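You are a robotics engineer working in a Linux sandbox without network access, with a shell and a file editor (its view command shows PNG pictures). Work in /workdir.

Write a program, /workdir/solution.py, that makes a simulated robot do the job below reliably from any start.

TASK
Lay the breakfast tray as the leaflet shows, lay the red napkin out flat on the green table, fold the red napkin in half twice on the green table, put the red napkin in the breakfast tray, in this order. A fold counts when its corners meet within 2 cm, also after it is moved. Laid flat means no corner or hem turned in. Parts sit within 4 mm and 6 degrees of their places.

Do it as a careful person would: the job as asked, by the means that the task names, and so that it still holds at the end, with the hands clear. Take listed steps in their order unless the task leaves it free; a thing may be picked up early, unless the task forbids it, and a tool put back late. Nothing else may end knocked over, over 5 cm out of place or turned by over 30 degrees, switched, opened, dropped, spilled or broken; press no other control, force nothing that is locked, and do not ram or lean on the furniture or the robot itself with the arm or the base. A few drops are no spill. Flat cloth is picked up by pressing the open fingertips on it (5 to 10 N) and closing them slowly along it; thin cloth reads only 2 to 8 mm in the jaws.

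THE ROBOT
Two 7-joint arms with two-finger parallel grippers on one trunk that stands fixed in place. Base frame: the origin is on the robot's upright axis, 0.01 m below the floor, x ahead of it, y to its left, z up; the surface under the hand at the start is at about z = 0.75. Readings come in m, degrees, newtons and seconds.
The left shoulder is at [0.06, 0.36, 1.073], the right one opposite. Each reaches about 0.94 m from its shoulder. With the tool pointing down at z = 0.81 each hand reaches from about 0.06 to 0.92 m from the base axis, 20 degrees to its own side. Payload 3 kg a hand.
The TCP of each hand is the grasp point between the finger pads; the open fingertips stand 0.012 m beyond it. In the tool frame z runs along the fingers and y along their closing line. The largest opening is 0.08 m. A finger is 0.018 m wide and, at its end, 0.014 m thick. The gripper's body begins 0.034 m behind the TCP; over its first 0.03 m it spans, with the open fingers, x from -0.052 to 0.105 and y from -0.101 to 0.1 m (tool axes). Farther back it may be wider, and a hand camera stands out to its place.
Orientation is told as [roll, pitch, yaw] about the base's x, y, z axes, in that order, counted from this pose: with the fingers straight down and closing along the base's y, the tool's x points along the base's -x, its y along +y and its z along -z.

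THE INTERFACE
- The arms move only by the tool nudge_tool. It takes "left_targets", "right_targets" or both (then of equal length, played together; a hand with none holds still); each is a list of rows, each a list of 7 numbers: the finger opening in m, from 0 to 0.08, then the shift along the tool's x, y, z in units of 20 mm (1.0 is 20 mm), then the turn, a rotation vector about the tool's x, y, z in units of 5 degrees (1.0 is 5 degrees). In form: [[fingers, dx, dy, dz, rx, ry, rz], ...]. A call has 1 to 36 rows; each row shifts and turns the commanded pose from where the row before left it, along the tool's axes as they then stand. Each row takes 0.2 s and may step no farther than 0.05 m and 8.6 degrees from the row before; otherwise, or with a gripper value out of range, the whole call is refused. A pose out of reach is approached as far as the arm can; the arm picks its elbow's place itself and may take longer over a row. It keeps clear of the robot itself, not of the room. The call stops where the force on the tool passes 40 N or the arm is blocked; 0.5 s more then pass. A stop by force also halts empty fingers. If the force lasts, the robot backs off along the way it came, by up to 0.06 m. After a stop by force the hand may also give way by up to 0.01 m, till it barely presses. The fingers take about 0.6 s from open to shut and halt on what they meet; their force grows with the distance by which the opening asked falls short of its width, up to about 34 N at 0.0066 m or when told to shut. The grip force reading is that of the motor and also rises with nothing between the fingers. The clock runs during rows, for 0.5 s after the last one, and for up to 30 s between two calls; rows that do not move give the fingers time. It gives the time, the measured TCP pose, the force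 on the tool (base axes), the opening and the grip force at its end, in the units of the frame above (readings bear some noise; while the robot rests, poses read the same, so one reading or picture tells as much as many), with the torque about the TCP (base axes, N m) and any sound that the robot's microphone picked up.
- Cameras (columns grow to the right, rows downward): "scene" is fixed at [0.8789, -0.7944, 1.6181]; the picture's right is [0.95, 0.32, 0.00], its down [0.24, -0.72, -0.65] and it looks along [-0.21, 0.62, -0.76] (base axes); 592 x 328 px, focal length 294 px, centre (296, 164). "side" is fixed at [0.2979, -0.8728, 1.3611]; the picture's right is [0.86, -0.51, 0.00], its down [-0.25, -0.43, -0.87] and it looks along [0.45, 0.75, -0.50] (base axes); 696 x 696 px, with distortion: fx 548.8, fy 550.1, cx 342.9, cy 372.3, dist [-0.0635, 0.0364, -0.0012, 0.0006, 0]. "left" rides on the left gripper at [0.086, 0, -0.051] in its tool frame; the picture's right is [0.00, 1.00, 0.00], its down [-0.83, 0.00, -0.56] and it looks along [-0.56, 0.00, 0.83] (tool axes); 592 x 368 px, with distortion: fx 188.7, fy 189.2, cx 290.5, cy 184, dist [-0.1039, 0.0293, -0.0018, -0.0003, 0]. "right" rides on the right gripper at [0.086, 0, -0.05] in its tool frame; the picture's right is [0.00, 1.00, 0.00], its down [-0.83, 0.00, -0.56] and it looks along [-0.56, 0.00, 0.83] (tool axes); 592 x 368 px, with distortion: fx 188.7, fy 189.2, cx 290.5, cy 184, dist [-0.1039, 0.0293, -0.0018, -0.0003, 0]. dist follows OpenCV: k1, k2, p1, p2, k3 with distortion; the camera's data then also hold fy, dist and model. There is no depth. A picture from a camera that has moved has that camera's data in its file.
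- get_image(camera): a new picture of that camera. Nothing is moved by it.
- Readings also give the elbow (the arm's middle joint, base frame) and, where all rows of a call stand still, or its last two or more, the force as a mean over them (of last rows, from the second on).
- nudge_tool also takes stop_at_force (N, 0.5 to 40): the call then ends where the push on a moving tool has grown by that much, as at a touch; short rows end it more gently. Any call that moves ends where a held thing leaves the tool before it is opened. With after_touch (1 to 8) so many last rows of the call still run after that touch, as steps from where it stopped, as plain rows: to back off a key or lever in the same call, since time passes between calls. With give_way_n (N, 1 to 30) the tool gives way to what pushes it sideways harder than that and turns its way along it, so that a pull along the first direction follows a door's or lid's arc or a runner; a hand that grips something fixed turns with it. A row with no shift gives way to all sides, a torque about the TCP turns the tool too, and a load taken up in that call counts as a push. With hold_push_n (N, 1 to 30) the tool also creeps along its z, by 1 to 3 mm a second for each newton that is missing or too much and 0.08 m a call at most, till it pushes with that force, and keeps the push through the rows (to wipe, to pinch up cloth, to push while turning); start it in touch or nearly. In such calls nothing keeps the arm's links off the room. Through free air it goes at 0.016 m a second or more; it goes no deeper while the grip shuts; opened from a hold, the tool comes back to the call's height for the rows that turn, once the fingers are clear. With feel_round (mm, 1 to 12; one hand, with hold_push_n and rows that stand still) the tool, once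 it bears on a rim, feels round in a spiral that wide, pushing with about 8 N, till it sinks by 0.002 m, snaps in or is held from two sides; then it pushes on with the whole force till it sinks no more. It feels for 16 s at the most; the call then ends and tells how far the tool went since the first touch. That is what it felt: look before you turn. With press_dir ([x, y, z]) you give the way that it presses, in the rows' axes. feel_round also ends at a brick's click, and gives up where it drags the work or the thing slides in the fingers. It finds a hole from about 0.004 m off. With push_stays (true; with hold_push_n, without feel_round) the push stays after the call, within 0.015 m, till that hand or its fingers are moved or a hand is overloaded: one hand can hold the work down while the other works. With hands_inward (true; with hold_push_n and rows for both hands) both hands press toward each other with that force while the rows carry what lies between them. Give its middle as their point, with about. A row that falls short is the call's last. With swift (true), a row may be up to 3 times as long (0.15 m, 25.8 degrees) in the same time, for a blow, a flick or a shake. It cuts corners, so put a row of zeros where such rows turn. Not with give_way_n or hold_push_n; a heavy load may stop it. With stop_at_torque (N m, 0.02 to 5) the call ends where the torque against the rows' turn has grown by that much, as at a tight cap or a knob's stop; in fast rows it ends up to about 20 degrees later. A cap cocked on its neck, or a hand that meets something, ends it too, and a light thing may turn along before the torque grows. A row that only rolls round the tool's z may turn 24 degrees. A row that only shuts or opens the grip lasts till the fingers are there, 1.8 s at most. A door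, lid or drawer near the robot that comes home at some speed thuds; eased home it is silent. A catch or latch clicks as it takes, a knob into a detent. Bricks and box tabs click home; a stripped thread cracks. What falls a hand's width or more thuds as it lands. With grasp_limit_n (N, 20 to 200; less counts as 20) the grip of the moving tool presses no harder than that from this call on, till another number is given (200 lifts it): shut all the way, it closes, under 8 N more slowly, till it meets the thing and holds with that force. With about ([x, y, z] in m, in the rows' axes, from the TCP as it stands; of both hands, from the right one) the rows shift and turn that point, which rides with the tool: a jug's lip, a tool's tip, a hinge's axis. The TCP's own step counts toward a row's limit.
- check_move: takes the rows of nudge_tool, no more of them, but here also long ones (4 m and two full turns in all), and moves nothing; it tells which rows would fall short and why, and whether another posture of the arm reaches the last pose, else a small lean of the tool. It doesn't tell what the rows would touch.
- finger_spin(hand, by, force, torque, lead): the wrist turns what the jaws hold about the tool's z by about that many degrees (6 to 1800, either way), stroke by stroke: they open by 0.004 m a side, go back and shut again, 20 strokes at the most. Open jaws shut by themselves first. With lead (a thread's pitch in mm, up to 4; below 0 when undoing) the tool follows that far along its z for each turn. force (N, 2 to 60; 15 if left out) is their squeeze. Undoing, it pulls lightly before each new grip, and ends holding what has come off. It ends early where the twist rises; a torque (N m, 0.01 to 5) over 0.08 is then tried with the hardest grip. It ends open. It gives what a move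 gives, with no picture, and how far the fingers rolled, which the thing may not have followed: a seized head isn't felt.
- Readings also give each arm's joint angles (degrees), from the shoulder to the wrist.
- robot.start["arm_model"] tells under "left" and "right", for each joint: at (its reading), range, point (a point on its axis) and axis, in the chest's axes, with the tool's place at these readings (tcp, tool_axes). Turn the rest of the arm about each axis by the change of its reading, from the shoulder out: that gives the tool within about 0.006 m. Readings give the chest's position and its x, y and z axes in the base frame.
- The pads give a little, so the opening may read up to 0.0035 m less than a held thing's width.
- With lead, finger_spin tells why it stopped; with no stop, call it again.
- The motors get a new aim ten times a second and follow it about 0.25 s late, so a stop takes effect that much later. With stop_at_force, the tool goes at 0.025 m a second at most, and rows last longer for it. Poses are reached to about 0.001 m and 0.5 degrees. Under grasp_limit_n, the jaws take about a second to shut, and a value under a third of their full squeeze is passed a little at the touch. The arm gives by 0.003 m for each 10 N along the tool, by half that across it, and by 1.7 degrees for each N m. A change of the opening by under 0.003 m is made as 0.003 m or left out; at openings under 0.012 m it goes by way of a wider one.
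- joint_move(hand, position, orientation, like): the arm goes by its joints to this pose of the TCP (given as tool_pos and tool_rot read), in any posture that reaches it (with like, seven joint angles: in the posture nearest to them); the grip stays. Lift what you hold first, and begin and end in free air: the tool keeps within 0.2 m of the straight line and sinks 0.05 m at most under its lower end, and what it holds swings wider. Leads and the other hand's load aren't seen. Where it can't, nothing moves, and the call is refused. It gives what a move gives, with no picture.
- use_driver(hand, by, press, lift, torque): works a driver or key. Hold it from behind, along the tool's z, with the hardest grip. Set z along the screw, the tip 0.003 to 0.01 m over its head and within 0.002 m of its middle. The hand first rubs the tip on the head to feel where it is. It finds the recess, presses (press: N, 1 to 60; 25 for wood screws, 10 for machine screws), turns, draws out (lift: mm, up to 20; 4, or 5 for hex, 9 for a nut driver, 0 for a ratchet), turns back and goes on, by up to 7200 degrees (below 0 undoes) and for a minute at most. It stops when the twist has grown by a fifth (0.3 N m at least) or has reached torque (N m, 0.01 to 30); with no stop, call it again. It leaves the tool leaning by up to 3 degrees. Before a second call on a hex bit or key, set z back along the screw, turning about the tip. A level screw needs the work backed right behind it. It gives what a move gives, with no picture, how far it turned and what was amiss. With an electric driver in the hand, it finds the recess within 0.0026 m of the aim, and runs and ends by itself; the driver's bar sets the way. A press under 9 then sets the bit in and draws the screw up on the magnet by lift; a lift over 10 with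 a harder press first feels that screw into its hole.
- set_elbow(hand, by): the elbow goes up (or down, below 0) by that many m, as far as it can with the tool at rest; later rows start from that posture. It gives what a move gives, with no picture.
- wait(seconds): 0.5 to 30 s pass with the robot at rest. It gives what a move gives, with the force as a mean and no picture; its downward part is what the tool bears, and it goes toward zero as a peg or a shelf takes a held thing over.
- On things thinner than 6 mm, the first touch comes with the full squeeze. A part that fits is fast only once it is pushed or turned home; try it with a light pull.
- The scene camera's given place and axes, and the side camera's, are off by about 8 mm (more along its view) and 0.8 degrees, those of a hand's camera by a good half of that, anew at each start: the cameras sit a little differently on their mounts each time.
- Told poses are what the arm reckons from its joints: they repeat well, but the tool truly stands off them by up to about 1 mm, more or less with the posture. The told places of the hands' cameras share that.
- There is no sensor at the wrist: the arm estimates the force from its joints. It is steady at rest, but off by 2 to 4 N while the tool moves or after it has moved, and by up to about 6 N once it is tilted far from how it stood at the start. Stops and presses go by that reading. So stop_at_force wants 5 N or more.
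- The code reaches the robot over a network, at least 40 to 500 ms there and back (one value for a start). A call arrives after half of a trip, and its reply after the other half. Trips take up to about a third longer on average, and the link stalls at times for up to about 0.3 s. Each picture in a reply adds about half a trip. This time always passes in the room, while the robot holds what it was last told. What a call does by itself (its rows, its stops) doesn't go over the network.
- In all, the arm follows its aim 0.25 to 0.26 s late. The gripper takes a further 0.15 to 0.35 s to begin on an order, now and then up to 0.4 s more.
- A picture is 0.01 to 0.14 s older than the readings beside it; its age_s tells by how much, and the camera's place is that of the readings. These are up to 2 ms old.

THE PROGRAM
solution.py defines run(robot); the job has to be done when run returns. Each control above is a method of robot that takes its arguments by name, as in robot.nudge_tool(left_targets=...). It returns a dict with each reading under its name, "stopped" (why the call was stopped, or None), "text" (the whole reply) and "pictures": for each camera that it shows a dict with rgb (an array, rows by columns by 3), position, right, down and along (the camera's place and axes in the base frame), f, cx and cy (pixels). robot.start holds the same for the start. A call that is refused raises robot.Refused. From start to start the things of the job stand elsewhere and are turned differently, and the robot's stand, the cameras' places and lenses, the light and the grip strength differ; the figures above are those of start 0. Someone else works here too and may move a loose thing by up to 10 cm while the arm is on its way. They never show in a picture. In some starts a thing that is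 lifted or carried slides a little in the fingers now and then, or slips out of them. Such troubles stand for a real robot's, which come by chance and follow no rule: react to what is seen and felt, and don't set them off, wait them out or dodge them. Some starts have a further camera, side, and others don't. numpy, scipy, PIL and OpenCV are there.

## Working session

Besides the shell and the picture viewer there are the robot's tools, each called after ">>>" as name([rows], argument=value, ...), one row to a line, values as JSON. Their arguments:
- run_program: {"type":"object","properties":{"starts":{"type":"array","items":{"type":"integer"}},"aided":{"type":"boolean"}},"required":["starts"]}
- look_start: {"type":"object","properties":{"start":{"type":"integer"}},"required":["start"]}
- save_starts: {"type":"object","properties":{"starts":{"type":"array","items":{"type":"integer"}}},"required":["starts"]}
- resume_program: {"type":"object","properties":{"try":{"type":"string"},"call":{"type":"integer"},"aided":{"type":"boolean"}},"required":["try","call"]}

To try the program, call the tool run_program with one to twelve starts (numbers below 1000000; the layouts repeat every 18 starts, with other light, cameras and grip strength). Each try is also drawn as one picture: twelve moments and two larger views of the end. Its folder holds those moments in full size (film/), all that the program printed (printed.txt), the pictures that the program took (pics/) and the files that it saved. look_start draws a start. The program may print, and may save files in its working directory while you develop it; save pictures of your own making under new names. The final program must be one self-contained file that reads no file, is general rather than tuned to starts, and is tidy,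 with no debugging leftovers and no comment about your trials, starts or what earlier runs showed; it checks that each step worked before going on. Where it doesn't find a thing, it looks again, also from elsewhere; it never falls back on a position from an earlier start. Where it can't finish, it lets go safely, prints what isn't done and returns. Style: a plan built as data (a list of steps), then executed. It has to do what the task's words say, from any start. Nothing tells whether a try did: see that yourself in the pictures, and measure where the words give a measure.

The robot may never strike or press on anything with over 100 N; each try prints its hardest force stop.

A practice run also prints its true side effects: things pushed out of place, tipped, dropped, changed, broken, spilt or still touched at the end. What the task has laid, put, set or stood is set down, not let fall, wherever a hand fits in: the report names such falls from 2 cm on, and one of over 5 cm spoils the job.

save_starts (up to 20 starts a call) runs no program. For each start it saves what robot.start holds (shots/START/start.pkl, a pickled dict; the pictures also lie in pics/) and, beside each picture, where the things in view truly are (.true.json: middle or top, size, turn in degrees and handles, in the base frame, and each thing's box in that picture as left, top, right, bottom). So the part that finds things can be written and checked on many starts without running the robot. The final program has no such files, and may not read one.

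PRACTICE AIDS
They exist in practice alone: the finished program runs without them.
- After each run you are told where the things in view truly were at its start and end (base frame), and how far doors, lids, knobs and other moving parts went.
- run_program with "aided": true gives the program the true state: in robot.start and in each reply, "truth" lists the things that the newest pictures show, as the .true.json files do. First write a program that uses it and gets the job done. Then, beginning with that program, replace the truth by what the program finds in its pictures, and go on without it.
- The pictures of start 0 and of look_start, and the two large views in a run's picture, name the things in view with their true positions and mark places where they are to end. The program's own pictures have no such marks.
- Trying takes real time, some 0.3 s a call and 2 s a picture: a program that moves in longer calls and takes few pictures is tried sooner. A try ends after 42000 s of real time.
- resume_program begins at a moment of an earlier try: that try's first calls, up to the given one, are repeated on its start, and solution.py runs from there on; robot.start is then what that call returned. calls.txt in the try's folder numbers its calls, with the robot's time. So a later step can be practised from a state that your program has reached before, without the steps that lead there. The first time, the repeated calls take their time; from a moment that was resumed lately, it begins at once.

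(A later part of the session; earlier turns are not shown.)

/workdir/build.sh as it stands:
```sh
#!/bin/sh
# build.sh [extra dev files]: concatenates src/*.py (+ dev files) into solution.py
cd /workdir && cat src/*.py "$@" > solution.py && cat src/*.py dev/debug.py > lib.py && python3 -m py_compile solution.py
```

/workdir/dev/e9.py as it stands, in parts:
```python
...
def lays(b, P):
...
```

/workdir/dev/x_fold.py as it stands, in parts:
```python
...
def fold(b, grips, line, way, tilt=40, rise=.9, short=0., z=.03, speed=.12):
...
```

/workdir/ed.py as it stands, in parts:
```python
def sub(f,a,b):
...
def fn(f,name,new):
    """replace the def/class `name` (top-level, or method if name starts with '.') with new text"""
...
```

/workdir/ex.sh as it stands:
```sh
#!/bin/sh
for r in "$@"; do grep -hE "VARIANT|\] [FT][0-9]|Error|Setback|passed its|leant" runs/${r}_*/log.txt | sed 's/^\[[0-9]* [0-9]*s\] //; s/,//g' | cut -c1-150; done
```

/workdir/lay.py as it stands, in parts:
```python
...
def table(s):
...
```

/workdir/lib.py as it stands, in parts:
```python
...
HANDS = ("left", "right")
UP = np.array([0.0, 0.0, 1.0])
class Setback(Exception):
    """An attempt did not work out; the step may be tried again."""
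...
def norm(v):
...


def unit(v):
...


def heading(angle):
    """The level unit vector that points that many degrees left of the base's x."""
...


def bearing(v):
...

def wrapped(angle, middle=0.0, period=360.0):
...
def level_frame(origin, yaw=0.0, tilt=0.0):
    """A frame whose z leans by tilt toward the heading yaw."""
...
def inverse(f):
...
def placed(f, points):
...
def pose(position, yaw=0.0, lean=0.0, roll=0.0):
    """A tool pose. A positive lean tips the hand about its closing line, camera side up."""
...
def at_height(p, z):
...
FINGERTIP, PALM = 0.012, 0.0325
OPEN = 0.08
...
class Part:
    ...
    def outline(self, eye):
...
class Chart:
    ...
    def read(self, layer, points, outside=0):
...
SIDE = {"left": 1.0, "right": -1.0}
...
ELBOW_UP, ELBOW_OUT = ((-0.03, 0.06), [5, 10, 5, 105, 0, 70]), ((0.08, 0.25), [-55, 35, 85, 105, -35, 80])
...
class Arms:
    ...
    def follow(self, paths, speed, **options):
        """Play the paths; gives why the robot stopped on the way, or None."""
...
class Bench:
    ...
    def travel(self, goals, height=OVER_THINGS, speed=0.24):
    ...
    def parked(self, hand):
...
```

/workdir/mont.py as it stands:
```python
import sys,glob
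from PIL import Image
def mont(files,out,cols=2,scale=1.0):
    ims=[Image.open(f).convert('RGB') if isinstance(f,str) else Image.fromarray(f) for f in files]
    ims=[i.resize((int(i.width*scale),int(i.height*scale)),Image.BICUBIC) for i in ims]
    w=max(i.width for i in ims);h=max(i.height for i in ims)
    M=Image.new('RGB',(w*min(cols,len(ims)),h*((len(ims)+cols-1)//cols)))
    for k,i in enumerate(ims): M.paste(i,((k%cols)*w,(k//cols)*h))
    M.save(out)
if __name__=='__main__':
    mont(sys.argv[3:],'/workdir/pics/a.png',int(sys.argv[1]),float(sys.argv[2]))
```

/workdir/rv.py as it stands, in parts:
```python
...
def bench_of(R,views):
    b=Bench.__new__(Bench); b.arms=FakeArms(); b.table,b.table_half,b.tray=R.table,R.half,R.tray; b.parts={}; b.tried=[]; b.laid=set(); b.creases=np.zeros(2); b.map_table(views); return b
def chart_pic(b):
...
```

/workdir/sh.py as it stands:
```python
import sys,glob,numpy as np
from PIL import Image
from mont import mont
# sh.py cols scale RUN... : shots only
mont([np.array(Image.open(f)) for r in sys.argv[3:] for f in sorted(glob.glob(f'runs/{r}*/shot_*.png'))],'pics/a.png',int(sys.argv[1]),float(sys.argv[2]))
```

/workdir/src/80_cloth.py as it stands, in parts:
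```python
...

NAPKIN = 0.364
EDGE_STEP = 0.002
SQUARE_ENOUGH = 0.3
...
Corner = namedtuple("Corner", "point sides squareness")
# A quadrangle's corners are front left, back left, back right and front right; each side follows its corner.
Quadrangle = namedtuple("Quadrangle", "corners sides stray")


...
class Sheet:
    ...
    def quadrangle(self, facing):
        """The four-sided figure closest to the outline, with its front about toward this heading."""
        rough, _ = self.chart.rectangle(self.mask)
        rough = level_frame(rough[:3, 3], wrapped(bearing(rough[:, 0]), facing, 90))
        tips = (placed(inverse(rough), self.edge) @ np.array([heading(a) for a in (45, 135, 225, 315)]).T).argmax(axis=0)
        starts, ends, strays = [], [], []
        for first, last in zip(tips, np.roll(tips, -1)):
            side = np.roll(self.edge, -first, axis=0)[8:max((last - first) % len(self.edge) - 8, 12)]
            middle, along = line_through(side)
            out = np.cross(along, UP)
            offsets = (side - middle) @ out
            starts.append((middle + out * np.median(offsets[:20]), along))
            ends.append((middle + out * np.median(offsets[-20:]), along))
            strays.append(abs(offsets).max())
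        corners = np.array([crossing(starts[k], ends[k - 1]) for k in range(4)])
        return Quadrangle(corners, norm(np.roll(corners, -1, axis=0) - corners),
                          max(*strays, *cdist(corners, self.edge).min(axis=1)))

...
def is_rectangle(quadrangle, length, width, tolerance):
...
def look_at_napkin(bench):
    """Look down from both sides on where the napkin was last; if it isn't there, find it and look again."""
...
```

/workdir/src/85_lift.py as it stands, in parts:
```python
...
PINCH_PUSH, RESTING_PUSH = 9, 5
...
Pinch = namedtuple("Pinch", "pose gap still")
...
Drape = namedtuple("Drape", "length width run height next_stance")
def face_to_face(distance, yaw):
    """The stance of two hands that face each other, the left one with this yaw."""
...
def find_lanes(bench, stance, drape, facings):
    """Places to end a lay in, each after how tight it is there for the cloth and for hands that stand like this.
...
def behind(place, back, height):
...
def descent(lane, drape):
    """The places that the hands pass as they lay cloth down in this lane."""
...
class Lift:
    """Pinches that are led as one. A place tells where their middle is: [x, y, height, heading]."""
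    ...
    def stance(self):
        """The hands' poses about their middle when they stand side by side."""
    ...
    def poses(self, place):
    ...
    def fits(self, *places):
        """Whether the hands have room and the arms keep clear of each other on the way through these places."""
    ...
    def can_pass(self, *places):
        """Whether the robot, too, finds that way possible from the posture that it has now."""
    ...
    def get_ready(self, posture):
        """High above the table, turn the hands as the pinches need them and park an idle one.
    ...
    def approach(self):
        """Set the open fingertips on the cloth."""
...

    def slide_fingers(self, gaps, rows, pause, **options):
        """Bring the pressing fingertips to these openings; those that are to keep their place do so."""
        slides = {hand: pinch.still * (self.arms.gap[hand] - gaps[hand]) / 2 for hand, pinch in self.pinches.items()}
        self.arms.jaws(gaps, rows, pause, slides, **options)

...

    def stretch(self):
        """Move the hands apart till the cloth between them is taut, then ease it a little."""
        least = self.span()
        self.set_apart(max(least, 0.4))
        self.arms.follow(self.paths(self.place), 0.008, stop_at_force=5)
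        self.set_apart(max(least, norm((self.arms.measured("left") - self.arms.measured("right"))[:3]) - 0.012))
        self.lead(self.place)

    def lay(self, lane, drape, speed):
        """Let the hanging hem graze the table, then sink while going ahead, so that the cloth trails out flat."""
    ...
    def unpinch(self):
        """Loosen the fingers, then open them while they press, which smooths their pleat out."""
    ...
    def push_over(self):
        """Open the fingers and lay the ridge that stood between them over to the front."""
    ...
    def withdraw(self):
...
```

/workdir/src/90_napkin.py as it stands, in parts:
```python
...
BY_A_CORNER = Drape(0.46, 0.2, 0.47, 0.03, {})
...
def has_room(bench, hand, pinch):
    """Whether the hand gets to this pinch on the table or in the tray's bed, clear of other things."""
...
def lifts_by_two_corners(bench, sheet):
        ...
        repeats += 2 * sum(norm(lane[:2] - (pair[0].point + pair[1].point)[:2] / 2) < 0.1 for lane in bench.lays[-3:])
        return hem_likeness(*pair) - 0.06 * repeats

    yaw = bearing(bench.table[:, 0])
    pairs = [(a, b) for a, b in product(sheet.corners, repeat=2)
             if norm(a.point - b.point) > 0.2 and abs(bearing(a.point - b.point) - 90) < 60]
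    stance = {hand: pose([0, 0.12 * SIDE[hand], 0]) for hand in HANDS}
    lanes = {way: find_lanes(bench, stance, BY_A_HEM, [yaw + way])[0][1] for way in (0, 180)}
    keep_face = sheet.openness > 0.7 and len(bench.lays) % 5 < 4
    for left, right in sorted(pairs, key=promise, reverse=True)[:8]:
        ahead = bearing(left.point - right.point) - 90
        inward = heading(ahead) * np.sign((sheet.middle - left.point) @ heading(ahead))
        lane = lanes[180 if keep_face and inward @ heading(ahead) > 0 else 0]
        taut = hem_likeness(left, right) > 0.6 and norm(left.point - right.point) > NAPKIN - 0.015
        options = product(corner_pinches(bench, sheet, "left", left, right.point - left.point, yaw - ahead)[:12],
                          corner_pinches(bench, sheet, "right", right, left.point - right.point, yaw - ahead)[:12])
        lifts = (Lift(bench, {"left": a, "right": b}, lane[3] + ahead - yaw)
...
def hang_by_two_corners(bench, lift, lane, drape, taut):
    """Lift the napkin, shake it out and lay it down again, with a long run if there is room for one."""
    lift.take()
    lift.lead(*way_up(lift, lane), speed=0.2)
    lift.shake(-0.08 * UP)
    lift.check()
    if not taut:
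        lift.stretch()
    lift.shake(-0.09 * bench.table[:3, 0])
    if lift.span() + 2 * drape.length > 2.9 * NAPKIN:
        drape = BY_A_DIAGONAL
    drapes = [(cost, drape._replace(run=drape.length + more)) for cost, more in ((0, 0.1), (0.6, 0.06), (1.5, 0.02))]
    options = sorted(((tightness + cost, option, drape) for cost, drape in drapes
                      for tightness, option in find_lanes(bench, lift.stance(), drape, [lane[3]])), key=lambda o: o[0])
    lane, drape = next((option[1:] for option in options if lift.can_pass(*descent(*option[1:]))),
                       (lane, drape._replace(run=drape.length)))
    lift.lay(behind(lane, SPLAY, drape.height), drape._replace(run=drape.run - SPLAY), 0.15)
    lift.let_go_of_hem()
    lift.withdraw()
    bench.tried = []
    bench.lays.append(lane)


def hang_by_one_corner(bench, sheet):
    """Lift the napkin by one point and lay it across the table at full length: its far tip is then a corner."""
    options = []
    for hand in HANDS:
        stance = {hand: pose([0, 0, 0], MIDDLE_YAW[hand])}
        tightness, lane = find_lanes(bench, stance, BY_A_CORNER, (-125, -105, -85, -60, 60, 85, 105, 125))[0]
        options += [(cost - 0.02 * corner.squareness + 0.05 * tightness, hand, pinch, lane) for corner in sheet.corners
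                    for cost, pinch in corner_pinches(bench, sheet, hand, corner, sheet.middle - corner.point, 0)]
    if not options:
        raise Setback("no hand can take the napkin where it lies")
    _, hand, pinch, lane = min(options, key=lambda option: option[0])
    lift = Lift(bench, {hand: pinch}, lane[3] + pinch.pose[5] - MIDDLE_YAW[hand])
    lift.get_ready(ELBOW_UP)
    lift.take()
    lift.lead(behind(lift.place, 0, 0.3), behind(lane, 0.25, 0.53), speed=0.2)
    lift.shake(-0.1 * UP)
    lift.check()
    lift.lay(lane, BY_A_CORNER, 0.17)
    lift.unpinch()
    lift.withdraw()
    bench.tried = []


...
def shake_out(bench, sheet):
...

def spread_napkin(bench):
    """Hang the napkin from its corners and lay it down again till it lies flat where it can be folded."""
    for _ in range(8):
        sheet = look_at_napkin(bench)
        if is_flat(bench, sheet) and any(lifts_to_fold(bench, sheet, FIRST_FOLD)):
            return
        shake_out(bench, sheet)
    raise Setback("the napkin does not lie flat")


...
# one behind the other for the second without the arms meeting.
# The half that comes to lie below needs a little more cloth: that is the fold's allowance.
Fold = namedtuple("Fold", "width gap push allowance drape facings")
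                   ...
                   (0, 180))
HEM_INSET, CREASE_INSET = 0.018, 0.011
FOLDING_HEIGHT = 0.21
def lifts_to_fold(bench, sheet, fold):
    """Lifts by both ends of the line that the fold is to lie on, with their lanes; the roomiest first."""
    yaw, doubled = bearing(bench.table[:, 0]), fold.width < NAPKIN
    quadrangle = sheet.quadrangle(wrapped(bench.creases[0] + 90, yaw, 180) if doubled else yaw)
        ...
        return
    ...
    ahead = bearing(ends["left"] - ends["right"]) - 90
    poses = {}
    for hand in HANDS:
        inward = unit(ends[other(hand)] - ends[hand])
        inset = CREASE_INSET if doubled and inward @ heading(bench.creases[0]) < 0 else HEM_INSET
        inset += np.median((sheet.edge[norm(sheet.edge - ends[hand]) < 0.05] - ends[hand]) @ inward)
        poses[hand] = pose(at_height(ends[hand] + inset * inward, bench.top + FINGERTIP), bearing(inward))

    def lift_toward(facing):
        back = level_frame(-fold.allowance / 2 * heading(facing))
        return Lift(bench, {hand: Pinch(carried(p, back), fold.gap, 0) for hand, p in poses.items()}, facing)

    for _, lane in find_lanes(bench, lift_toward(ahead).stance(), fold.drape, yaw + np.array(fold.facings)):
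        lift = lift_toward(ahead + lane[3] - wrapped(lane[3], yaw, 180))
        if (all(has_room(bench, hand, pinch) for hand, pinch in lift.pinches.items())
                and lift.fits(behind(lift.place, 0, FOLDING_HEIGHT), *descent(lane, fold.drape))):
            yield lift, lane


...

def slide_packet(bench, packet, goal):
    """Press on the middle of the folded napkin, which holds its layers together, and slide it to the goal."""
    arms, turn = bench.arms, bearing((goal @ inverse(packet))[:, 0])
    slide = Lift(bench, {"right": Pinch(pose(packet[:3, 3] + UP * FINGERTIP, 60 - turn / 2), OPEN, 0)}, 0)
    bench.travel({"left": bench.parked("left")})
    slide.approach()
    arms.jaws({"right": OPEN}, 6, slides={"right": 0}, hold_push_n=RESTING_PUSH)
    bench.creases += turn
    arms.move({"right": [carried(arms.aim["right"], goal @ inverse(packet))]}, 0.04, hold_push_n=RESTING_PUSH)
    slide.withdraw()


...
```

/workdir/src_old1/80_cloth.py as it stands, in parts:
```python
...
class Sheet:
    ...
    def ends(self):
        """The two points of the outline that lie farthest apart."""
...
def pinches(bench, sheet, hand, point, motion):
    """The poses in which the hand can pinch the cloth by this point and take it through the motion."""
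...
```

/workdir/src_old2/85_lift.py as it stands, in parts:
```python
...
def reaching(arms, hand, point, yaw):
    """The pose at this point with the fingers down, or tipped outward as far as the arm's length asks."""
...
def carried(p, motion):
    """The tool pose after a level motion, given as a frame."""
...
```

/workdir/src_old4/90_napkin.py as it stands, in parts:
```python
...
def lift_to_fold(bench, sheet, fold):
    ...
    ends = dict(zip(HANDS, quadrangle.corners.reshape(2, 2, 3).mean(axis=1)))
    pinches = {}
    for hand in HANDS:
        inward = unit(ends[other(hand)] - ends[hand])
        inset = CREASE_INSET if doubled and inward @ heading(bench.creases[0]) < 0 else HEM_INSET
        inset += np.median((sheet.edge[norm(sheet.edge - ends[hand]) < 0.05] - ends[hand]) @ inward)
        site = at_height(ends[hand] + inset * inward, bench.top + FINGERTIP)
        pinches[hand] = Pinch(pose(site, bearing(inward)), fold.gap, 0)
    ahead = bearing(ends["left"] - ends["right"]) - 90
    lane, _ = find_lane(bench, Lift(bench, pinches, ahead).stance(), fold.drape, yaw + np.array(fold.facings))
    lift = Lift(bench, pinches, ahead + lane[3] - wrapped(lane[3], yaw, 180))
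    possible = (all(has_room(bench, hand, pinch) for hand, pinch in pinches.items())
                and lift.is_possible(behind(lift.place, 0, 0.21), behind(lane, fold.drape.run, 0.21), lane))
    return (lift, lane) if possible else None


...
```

>>> resume_program(try="060_start7", call=421, aided=true)

```text
start 7: the program ran to its end; ended at 912 s after 30 calls; force stops 1, the hardest at 187 N; side effects: red napkin is still touched; picture: runs/062_start7/film.png
truly, at the start (base frame, m): blue juice glass middle [0.682, 0.247, 0.79], turned -34.0 degrees; white egg cup middle [0.599, 0.129, 0.775], turned 44.0 degrees; small honey jar middle [0.743, 0.006, 0.772], turned -94.0 degrees; salt shaker middle [0.455, 0.145, 0.781], turned -88.0 degrees; white egg middle [0.517, 0.248, 0.768], turned 46.0 degrees; red napkin middle [0.606, -0.141, 0.769], its own corners [[0.62, -0.041, 0.756], [0.515, -0.115, 0.753], [0.532, -0.257, 0.749], [0.705, -0.144, 0.749]], 31% lying open; green table top [0.658, -0.129, 0.749], turned -88.0 degrees; breakfast tray top [0.488, -0.461, 0.755], turned -88.0 degrees; egg rest middle [0.391, 0.27, 0.756], turned -88.0 degrees; breakfast tray middle [0.522, -0.46, 0.758], turned -88.0 degrees
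truly, at the end (base frame, m): blue juice glass middle [0.638, -0.375, 0.796], turned -35.0 degrees; white egg cup middle [0.641, -0.434, 0.781], turned -61.0 degrees; small honey jar middle [0.644, -0.491, 0.778], turned -49.0 degrees; salt shaker middle [0.646, -0.544, 0.787], turned -43.0 degrees; white egg middle [0.641, -0.434, 0.819], turned -148.0 degrees; red napkin middle [0.585, 0.069, 1.132], its own corners [[0.512, 0.074, 1.017], [0.59, 0.052, 1.276], [0.635, 0.115, 1.077], [0.62, 0.122, 0.903]], 15% lying open; green table top [0.658, -0.129, 0.749], turned -88.0 degrees; breakfast tray top [0.488, -0.462, 0.755], turned -88.0 degrees; egg rest middle [0.391, 0.27, 0.756], turned -88.0 degrees
```

```bash
cd /workdir && ./ex.sh 062; python3 sh.py 4 1.1 062
```

```text
VARIANT {'f': 'inspect'}
  ! nudge_tool ['stopped in row 20 (right hand): the force on the tool passed its limit at 187 N (the readings are from after the stop); the commanded
T2 [[-73 45 269] [10 32 527] [56 97 329] [41 103 155]]
```

View /workdir/pics/a.png

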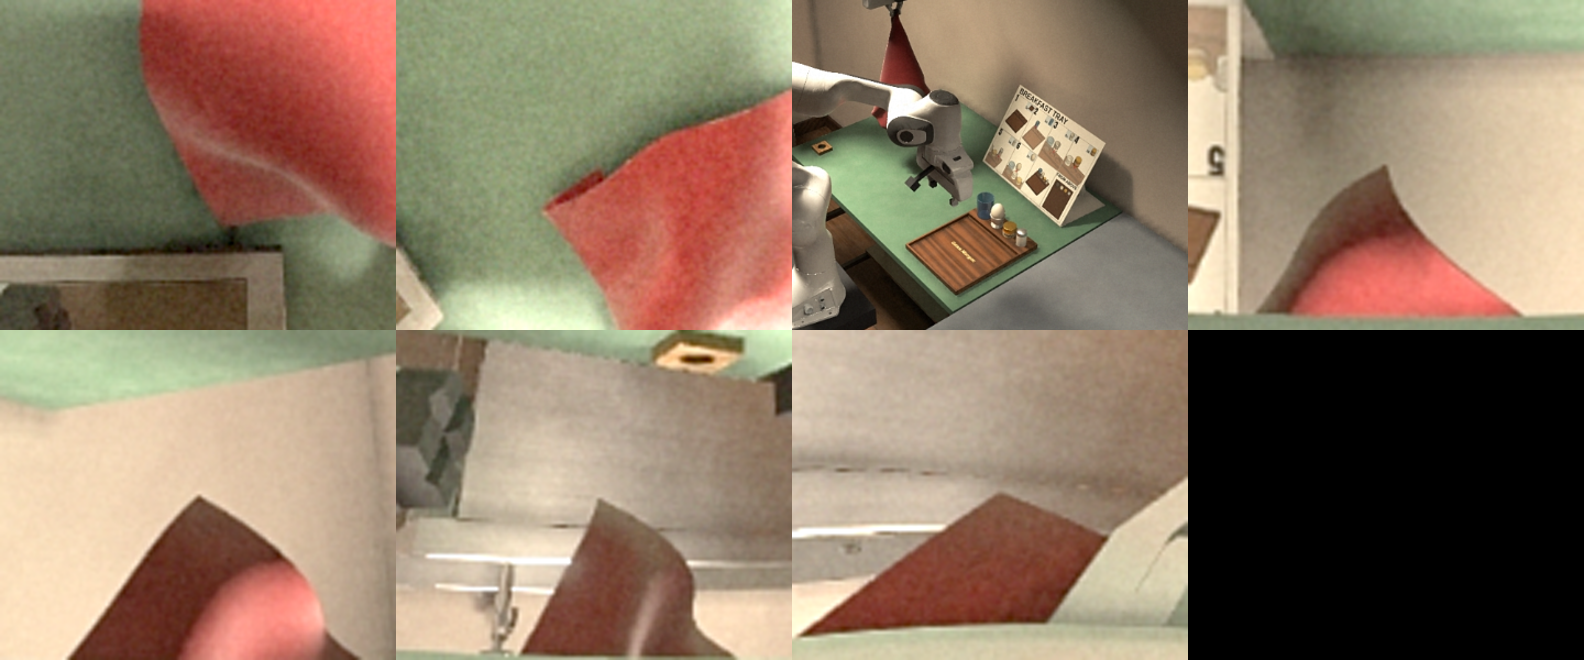

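```bash
cd /workdir
cat t10.py; python3 t10.py 051 | head -30 | cut -c1-200; cat tops.py
```

```text
"""endgame lays: face, held own corners, grips -> result"""
import sys,glob,re,ast,numpy as np,collections
rows=[]
for d in sorted(sum([glob.glob(f'runs/{r}_*') for r in sys.argv[1:]],[])):
    last=None; pin=[]; kind=None
    for l in open(d+'/log.txt'):
        if '] sheet' in l and '[[' in l:
            m=re.search(r'sheet \[(.*?)\] (\d+) (\(.*\))',l); o,op,_=ast.literal_eval(m.group(3)); o=np.array(o); sides=np.array(m.group(1).split(),int); st=int(m.group(2))
            if kind and len(pin)==2 and last is not None and all(p[2]!='MISS' for p in pin):
                ids=[int(np.linalg.norm(last[:,:2]-p[0],axis=1).argmin()) for p in pin]; dist=[np.linalg.norm(last[i,:2]-p[0]) for i,p in zip(ids,pin)]
                if max(dist)<70 and (ids[0]-ids[1])%2 and np.linalg.norm(last[ids[0]]-last[ids[1]])>340:
                    v=last[ids[0]]-last[ids[1]]; hb=np.degrees(np.arctan2(v[1],v[0]))
                    g=''.join(sorted('L' if a<20 else 'X' if a>70 else 's' for a in [abs((p[1]+90-hb+90)%180-90) for p in pin]))
                    face='+' if np.cross(o[1]-o[0],o[2]-o[1])[2]>0 else '-'
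                    rows.append((g,kind,face,''.join(map(str,sorted(i+1 for i in ids))),st<11 and abs(sides-364).max()<16.5,op,d[5:]+':'+l.split()[0][1:]))
            last=o; pin=[]; kind=None
        elif 'HANG2' in l: kind=' '.join(l.split()[3:-1]); pin=[]
        elif 'PINCH' in l: m=re.search(r'gap \S+ (\S+) (\[.*?\]) yaw (\S+)',l); pin.append((np.array(ast.literal_eval(m.group(2))),int(m.group(3)),m.group(1)))
        elif 'PRINT' in l: kind=None
for key in ((0,1),(0,2,3)):
    G=collections.defaultdict(list)
    for r in rows: G[tuple(r[k] for k in key)].append(r)
    for k in sorted(G):
        if len(key)==2 or k[0] in('LL','XX'): print(*k,f'{sum(r[4] for r in G[k])}/{len(G[k])}',' '.join(f'{r[5]*100:.0f}' for r in G[k]))
    print()
LL calm 5/18 98 93 87 88 93 90 96 98 96 99 95 94 51 96 97 97 98 97
LL slack 0/1 81
LL taut 6/29 99 88 83 88 93 93 93 92 89 92 93 94 90 90 97 99 92 96 98 89 85 93 92 83 92 97 88 88 96
LX calm 0/2 93 87
LX slack 1/4 91 96 83 80
LX taut 0/2 82 96
Ls calm 1/6 89 81 96 97 46 94
Ls slack 0/9 75 94 67 87 47 84 88 75 83
Ls taut 0/8 93 95 80 87 95 84 81 88
ss slack 0/2 47 65
ss taut 0/1 79

LL + 12 1/7 88 83 92 93 96 92 99
LL + 14 3/4 97 99 85 96
LL + 23 0/15 88 93 93 93 93 92 87 89 88 92 93 94 93 90 90
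LL + 34 4/9 99 98 98 94 96 83 92 97 97
LL - 12 1/1 95
LL - 14 0/3 98 88 88
LL - 23 2/6 90 96 96 89 81 97
LL - 34 0/3 51 97 98

import sys,glob,os
from PIL import Image
from mont import mont
import numpy as np
# tops.py PATTERN cols scale [from [to]] : one row (or more) per run
d=sys.argv[1]; cols=int(sys.argv[2]); sc=float(sys.argv[3]); sl=slice(*[int(a) for a in sys.argv[4:]],*([None] if len(sys.argv)<6 else []))
ims=[]
for dd in sorted(glob.glob(f'runs/{d}'),key=lambda x:int(x.split('start')[1])):
    row=[np.array(Image.open(f))[15:,40:400] for f in sorted(glob.glob(dd+'/top_*.png'))[sl]]
    ims+=row+[np.zeros((295,360,3),np.uint8)]*(-len(row)%cols)
mont(ims,'pics/a.png',cols,sc)
```

```bash
cd /workdir && cat >> t10.py <<'E'
from PIL import Image
from mont import mont
import cv2
ims=[]
for r in sorted([r for r in rows if r[0] in('LL','XX') and not r[4]],key=lambda r:r[:1]+r[2:4]):
    d,n=r[6].split(':'); a=np.array(Image.open(f'runs/{d}/top_{int(n):04d}.png'))[15:,40:400].copy()
    cv2.putText(a,f'{d[9:]} {r[0]}{r[2]}{r[3]} {r[1]}',(110,285),0,.8,(255,255,255),2); ims.append(a)
mont(ims[:36],'pics/a.png',6,.85)
E
python3 t10.py 051 > /dev/null
```

```text
(no output)
```

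View /workdir/pics/a.png

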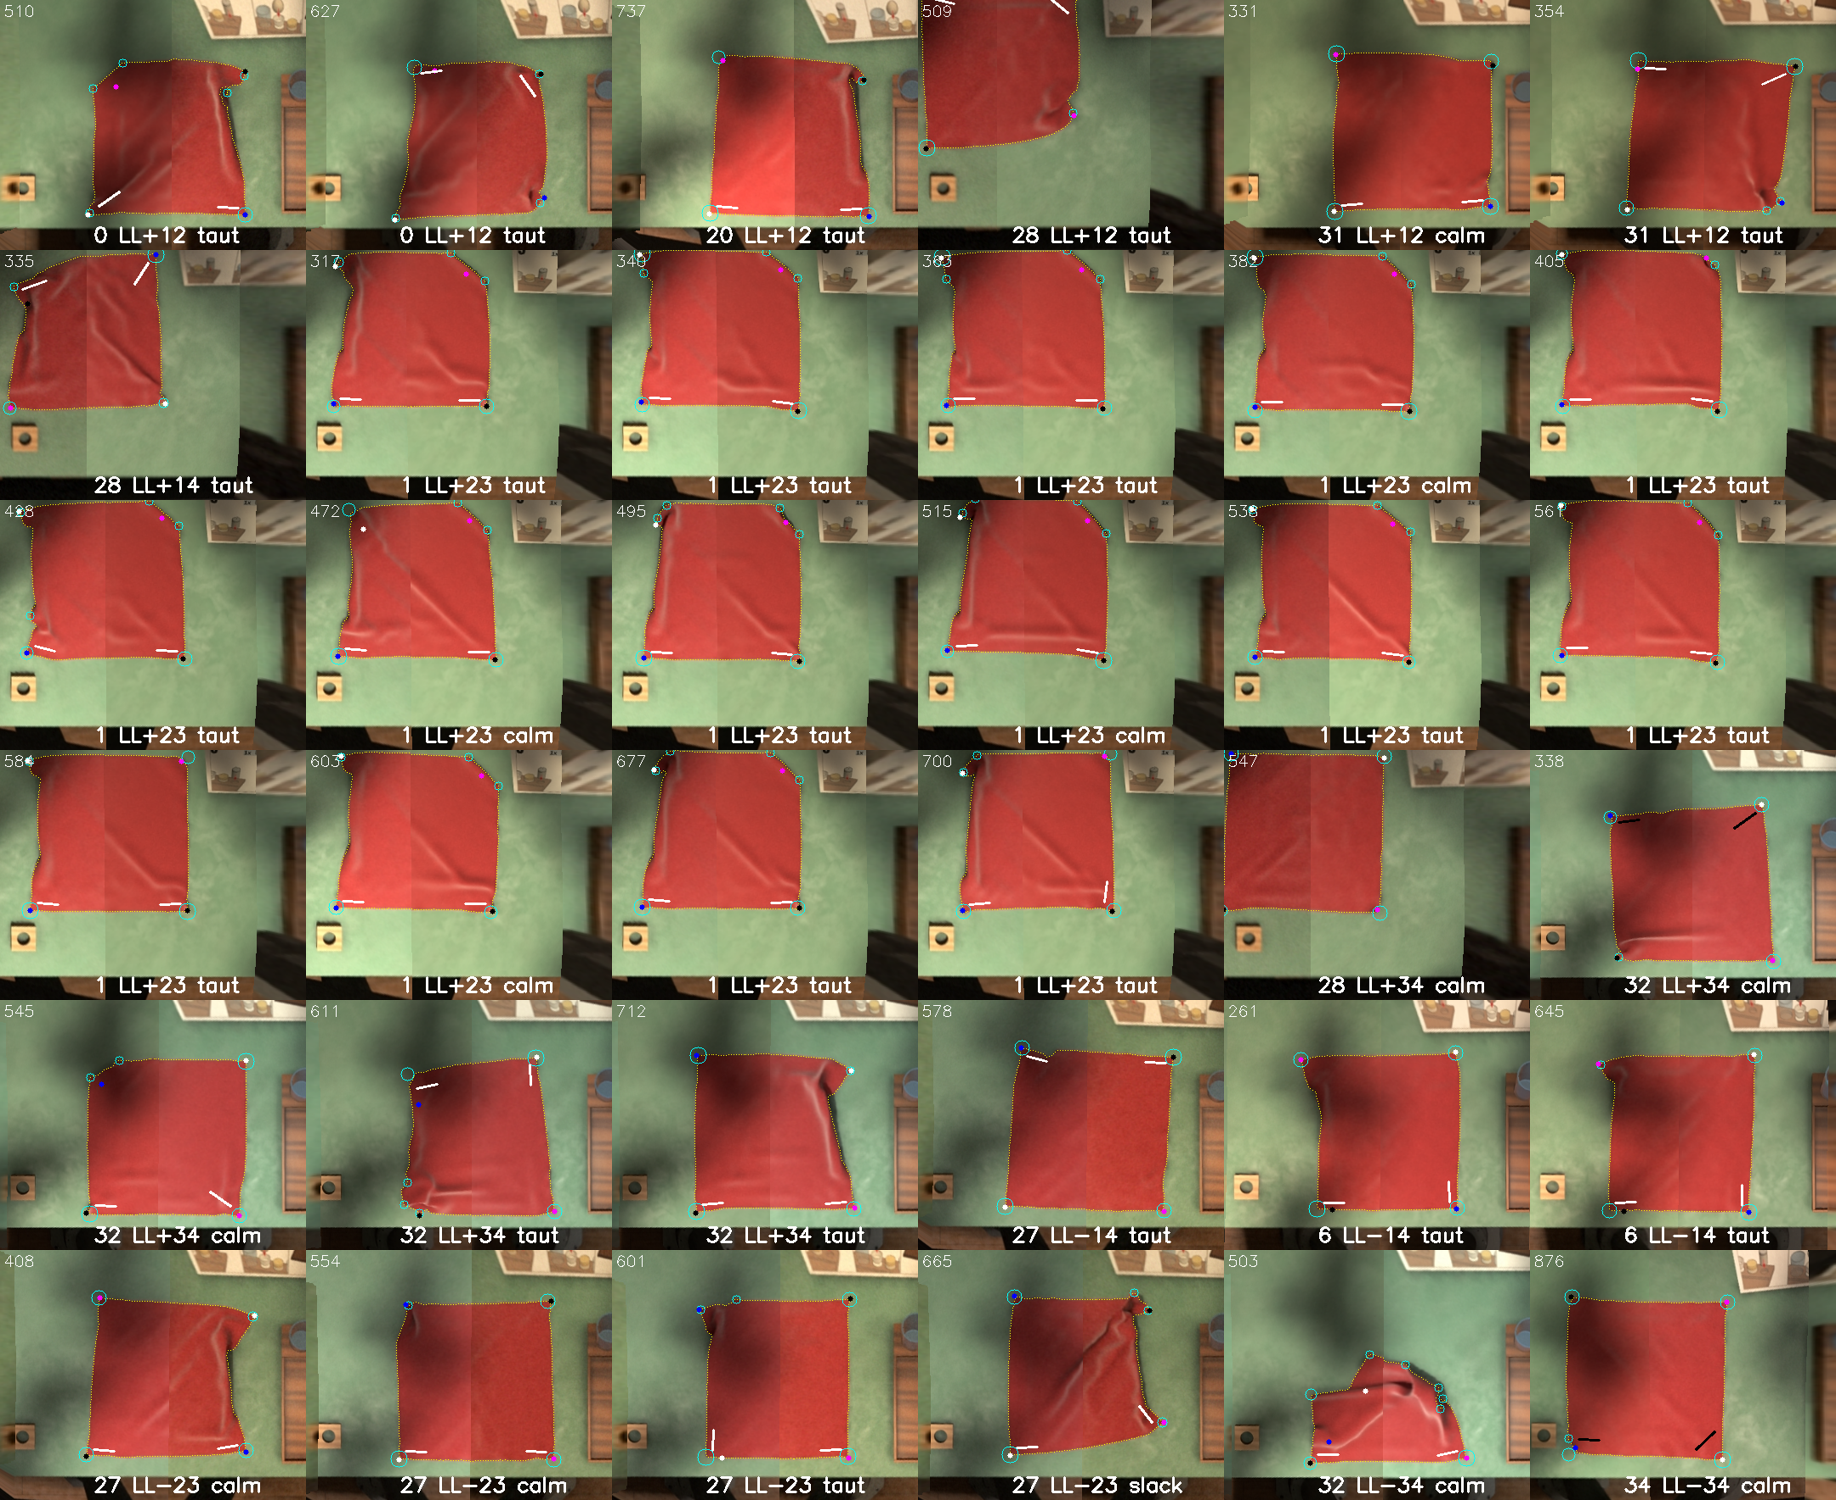

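```bash
cd /workdir && cp -r src src_old6
python3 - <<'E'
from ed import *
f='src/80_cloth.py'
sub(f,'NAPKIN = 0.364\n','NAPKIN, DIAGONAL = 0.368, 0.52\n')
sub(f,'''# A quadrangle's corners are front left, back left, back right and front right; each side follows its corner.
Quadrangle = namedtuple("Quadrangle", "corners sides stray")''','''# A quadrangle's corners are front left, back left, back right and front right; each side follows its corner.
# Its tips are the outline's farthest points toward them, and the outline strays that far from its sides.
Quadrangle = namedtuple("Quadrangle", "corners sides tips stray")''')
sub(f,'''        tips = (placed(inverse(rough), self.edge) @ np.array([heading(a) for a in (45, 135, 225, 315)]).T).argmax(axis=0)
''','''        tips = [(placed(inverse(rough), self.edge) @ heading(way)).argmax() for way in (45, 135, 225, 315)]
''')
sub(f,'''norm(np.roll(corners, -1, axis=0) - corners),
''','''norm(np.roll(corners, -1, axis=0) - corners), self.edge[tips],
''')
f='src/85_lift.py'
sub(f,'''    def stretch(self):''','''    def toe_out(self, angle):
        for p in self.offsets.values():
            p[5] += np.sign(p[1]) * angle

    def stretch(self):''')
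sub(f,'''    def slide_fingers(self''','''    def press_and_slide(self, motions):
        """Set the fingertips on the cloth and take it along as each hand makes its level motion."""
        arms = self.arms
        self.approach()
        self.slide_fingers({hand: arms.gap[hand] for hand in motions}, 1, 5, hold_push_n=RESTING_PUSH)
        arms.follow({hand: [carried(arms.aim[hand], motion)] for hand, motion in motions.items()}, 0.035,
                    hold_push_n=RESTING_PUSH)
        self.withdraw()

    def slide_fingers(self''')
f='src/90_napkin.py'
fn(f,'is_flat','''
def is_flat(quadrangle):
    return is_rectangle(quadrangle, NAPKIN, NAPKIN, 0.01)
''')
sub(f,'len(bench.lays) % 5 < 4','len(bench.lays) % 4 < 3')
sub(f,'''    lift.lay(lane, BY_A_CORNER, 0.17)
    lift.unpinch()
    lift.withdraw()
''','''    lift.lay(lane, BY_A_CORNER, 0.17)
    lift.push_over()
''')
sub(f,'''((0, 0.1), (0.6, 0.06), (1.5, 0.02))]''','''((0, 0.13), (0.5, 0.08), (1.5, 0.02))]''')
fn(f,'spread_napkin','''
def pressing(bench, hand, point, inward, stroke):
    """Shut fingertips on the cloth, as near to the point as they can stand and then go outward by the stroke."""
    for inset, yaw in product(np.arange(0, 0.11, 0.015), (90, 45, 0)):
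        site = at_height(point + inset * inward, bench.top + FINGERTIP)
        end = Pinch(bench.reaching(hand, site, bearing(bench.table[:, 0]) - SIDE[hand] * yaw), 0.0, 0)
        start = end._replace(pose=carried(end.pose, level_frame(stroke * inward)))
        if has_room(bench, hand, end) and has_room(bench, hand, start):
            return start
    return None


def pull_taut(bench, ends, length):
    """Hold one end down and stroke the cloth toward the other till they lie this far apart; tells if it could."""
    fixed, loose = sorted(ends, key=lambda end: -end[0])
    way, slack = unit(loose - fixed), length - norm(loose - fixed)
    holder, stroker = HANDS if way[1] < 0 else HANDS[::-1]
    presses = {holder: pressing(bench, holder, fixed + 0.03 * way, way, 0),
               stroker: pressing(bench, stroker, loose - 0.025 * way, -way, slack)}
    if any(press is None for press in presses.values()):
        return False
    hands = Lift(bench, presses, 0)
    hands.get_ready(ELBOW_OUT)
    if not hands.can_pass(hands.place):
        return False
    hands.press_and_slide({holder: np.eye(4), stroker: level_frame(slack * way)})
    return True


def smooth_out(bench):
    """Pull an almost open napkin taut along its diagonals till it lies square; gives its outline."""
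    for pulls_left in range(3, -1, -1):
        sheet = look_at_napkin(bench)
        quadrangle = sheet.quadrangle(0)
        diagonals = norm(quadrangle.tips[:2] - quadrangle.tips[2:])
        square = is_flat(quadrangle) and diagonals.min() > max(diagonals.max(), DIAGONAL) - 0.008
        hopeless = sheet.openness < 0.8 or diagonals.min() < DIAGONAL - 0.05
        if square or hopeless or not pulls_left:
            break
        if not pull_taut(bench, quadrangle.tips[diagonals.argmin()::2], DIAGONAL + 0.008):
            break
    return sheet


def spread_napkin(bench):
    """Hang the napkin from its corners, lay it down and smooth it, till it lies flat where it can be folded."""
    for _ in range(8):
        sheet = smooth_out(bench)
        if is_flat(sheet.quadrangle(0)) and any(lifts_to_fold(bench, sheet, FIRST_FOLD)):
            return
        shake_out(bench, sheet)
    raise Setback("the napkin does not lie flat")
''')
s=open(f).read()
a=s.index('# The half that comes to lie below'); b=s.index('HEM_INSET, CREASE')
s=s[:a]+'''Fold = namedtuple("Fold", "width gap push drape facings")
FIRST_FOLD = Fold(NAPKIN, 0.06, PINCH_PUSH, Drape(0.185, 0.37, 0.31, 0.028, face_to_face(0.15, 0)), (-45, 135))
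SECOND_FOLD = Fold(NAPKIN / 2, OPEN, RESTING_PUSH, Drape(0.185, 0.26, 0.31, 0.028, {"right": pose([0, 0, 0], 60)}),
                   (0, 180))
'''+s[b:]
open(f,'w').write(s)
sub(f,'''    poses = {}
    for hand in HANDS:
        inward''','''    pinches = {}
    for hand in HANDS:
        inward''')
sub(f,'''        poses[hand] = pose(at_height(ends[hand] + inset * inward, bench.top + FINGERTIP), bearing(inward))

    def lift_toward(facing):
        back = level_frame(-fold.allowance / 2 * heading(facing))
        return Lift(bench, {hand: Pinch(carried(p, back), fold.gap, 0) for hand, p in poses.items()}, facing)

    for _, lane in find_lanes(bench, lift_toward(ahead).stance(), fold.drape, yaw + np.array(fold.facings)):
        lift = lift_toward(ahead + lane[3] - wrapped(lane[3], yaw, 180))
        if (all(has_room(bench, hand, pinch) for hand, pinch in lift.pinches.items())
                and lift.fits(behind(lift.place, 0, FOLDING_HEIGHT), *descent(lane, fold.drape))):
            yield lift, lane
''','''        site = at_height(ends[hand] + inset * inward, bench.top + FINGERTIP)
        pinches[hand] = Pinch(pose(site, bearing(inward)), fold.gap, 0)
        if not has_room(bench, hand, pinches[hand]):
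            return
    for _, lane in find_lanes(bench, Lift(bench, pinches, ahead).stance(), fold.drape, yaw + np.array(fold.facings)):
        lift = Lift(bench, pinches, ahead + lane[3] - wrapped(lane[3], yaw, 180))
        if lift.fits(behind(lift.place, 0, FOLDING_HEIGHT), *descent(lane, fold.drape)):
            yield lift, lane
''')
fn(f,'slide_packet','''
def slide_packet(bench, packet, goal):
    """Press on the middle of the folded napkin, which holds its layers together, and slide it to the goal."""
    turn = bearing((goal @ inverse(packet))[:, 0])
    hand = Lift(bench, {"right": Pinch(pose(packet[:3, 3] + UP * FINGERTIP, 60 - turn / 2), OPEN, 0)}, 0)
    bench.travel({"left": bench.parked("left")})
    hand.press_and_slide({"right": goal @ inverse(packet)})
    bench.creases += turn
''')
E
cat t1.py; grep -h HANG runs/051_*/log.txt | grep -v HANG2 | head -8 | cut -c1-150
```

```text
from rv import *
import time,sys
np.set_printoptions(precision=2,suppress=True)
def after_tray(d):
    R=Run('runs/'+d); ks=sorted(R.pics); N=[int(f[-8:-4]) for f in sorted(glob.glob(R.d+'/top_*'))]
    b=bench_of(R,[R.view(k) for k in [k for k in ks if k<N[0]-1][-6:-2]]); b.arms.can_follow=lambda p:True
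    b.parts={p:R.true(N[0],p) for p in PARTS}; return R,b
class Fake:
    def __init__(s,f,l,w):
        c=placed(f,[[l/2,w/2,0],[-l/2,w/2,0],[-l/2,-w/2,0],[l/2,-w/2,0]]); s.c=c; s.edge=np.vstack([np.linspace(a,b,50) for a,b in zip(c,np.roll(c,-1,0))]); s.f=f
    def quadrangle(s,facing):
        k=int(round(wrapped(facing-bearing(s.f[:,0]))/90)); c=np.roll(s.c,-k,0); return Quadrangle(c,norm(np.roll(c,-1,0)-c),0)
if __name__=='__main__':
  for d in sys.argv[1:]:
    R,b=after_tray(d); yaw=bearing(b.table[:,0]); T=lambda l:f'{(placed(inverse(b.table),l[1][:3])[:2]*100).round().astype(int)}{l[0]:.1f}'
    st={hand: pose([0, 0.12 * SIDE[hand], 0]) for hand in HANDS}; out=[]
    for w in (0,180):
        l=find_lanes(b,st,BY_A_HEM,[yaw+w])[0]; lane=l[1]; out.append(T(l))
        o=list(lifts_to_fold(b,Fake(level_frame(at_height(behind(lane,.165,0)[:3],b.top),lane[3]),NAPKIN,NAPKIN),FIRST_FOLD)); out.append(f'n{len(o)}')
    if o:
        lift,lane=o[0]; out.append('F1 '+T(find_lanes(b,lift.stance(),FIRST_FOLD.drape,[lane[3]])[0])+f'@{lane[3]-yaw:.0f}'); b.creases=np.r_[lane[3],0]; ns=[]
        for turn,dx,dy in ((0,0,0),(8,0,0),(-8,0,0),(0,.02,0),(0,-.02,0),(0,0,.02),(0,0,-.02)):
            o=list(lifts_to_fold(b,Fake(level_frame(at_height(behind(lane,.078,0)[:3]+[dx,dy,0],b.top),lane[3]+turn),NAPKIN/2,NAPKIN),SECOND_FOLD)); ns.append(len(o))
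            if o and len(ns)==1: out.append('F2 '+T(find_lanes(b,o[0][0].stance(),SECOND_FOLD.drape,[o[0][1][3]])[0])+f'@{o[0][1][3]-yaw:.0f}')
        out.append(str(ns))
    print(d[9:],b.table[:2,3],round(yaw),*out,flush=True)
[379 863s] HANG [[11, 191, 29], [-6, -182, 29], [2, -185, 32], [10, 183, 28]] [2.3, 2.3]
[406 921s] HANG [[7, 87, 26], [-1, 73, 43], [-28, -7, 1], [41, 22, 1]] [15.0, 2.9]
[740 1760s] HANG [[0, 187, 28], [-8, -179, 28], [-8, -187, 29], [5, 181, 30]] [2.3, 2.3]
[767 1818s] HANG [[18, 82, 25], [-17, 85, 47], [-60, -27, 1], [56, -69, 1]] [15.0, 14.4]
[386 815s] HANG [[3, 185, 26], [-3, 180, 32], [-9, -188, 26], [3, -181, 31]] [2.2, 2.2]
[412 863s] HANG [[-32, -72, 28], [-25, -81, 52], [7, -104, 47], [1, -77, 30]] [13.7, 3.2]
[526 1105s] HANG [[0, 187, 29], [-2, 179, 33], [-15, -188, 28], [4, -178, 37]] [2.2, 2.2]
[552 1152s] HANG [[-47, 34, 1], [-23, -73, 49], [15, -87, 29], [20, -10, 1]] [2.9, 14.0]
```

```bash
cd /workdir && sed -i 's/norm(np.roll(c,-1,0)-c),0)/norm(np.roll(c,-1,0)-c),c,0)/' t1.py && sed -i 's/b.creases=np.zeros(2); b.map_table/b.creases=np.zeros(2); b.lays=[]; b.map_table/' rv.py && ./build.sh && (OMP_NUM_THREADS=1 python3 t1.py 051_start{0,1,3,6,20} & OMP_NUM_THREADS=1 python3 t1.py 051_start{27,28,31,32,34,35}; wait) 2>&1 | tail -14
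```

```text
0 [0.76 0.03] 1 [ 6 -1]12.6 n0 [-30  -1]13.5 n0
27 [ 0.65 -0.06] 4 [5 8]0.1 n6 [-27   7]1.3 n6 F1 [-3  2]0.1@-45 F2 [-4  8]0.0@0 [6, 6, 6, 6, 6, 6, 6]
1 [ 0.66 -0.17] 12 [ 4 16]1.4 n6 [-17  22]1.0 n6 F1 [-14  28]0.1@135 F2 [-15  18]0.0@180 [6, 6, 6, 6, 6, 6, 6]
28 [ 0.56 -0.34] -2 [15 27]4.9 n6 [-18  27]5.0 n6 F1 [ 5 16]0.6@-45 F2 [-13  30]0.1@180 [6, 6, 6, 6, 6, 6, 0]
31 [0.72 0.07] 4 [ 3 10]1.0 n3 [-29   8]3.4 n0
3 [ 0.6  -0.07] 3 [4 9]1.1 n6 [-15  19]1.1 n6 F1 [-3  2]0.1@-45 F2 [-4  8]0.0@0 [4, 4, 4, 4, 4, 4, 4]
6 [ 0.71 -0.14] -10 [ 4 10]0.2 n6 [-30  11]0.5 n6 F1 [-6  3]1.0@-45 F2 [-8 11]0.0@0 [6, 6, 6, 6, 6, 6, 6]
32 [ 0.78 -0.07] 2 [4 7]0.3 n6 [-29   8]0.3 n6 F1 [-6  6]1.1@-45 F2 [-7  8]0.0@0 [6, 6, 6, 6, 6, 6, 6]
20 [ 0.64 -0.01] 10 [4 7]0.7 n6 [-19  16]4.2 n6 F1 [-3  2]0.1@-45 F2 [-7  6]0.0@0 [5, 5, 4, 5, 4, 5, 4]
34 [ 0.61 -0.27] -5 [ 6 17]2.0 n6 [-21  18]2.3 n6 F1 [-16  30]0.4@135 F2 [ 2 18]0.1@0 [6, 6, 6, 6, 6, 6, 6]
35 [0.76 0.07] 8 [3 3]1.3 n5 [-31   3]1.4 n5 F1 [-6  0]0.6@-45 F2 [-10   1]0.0@0 [6, 4, 6, 3, 6, 4, 6]
```

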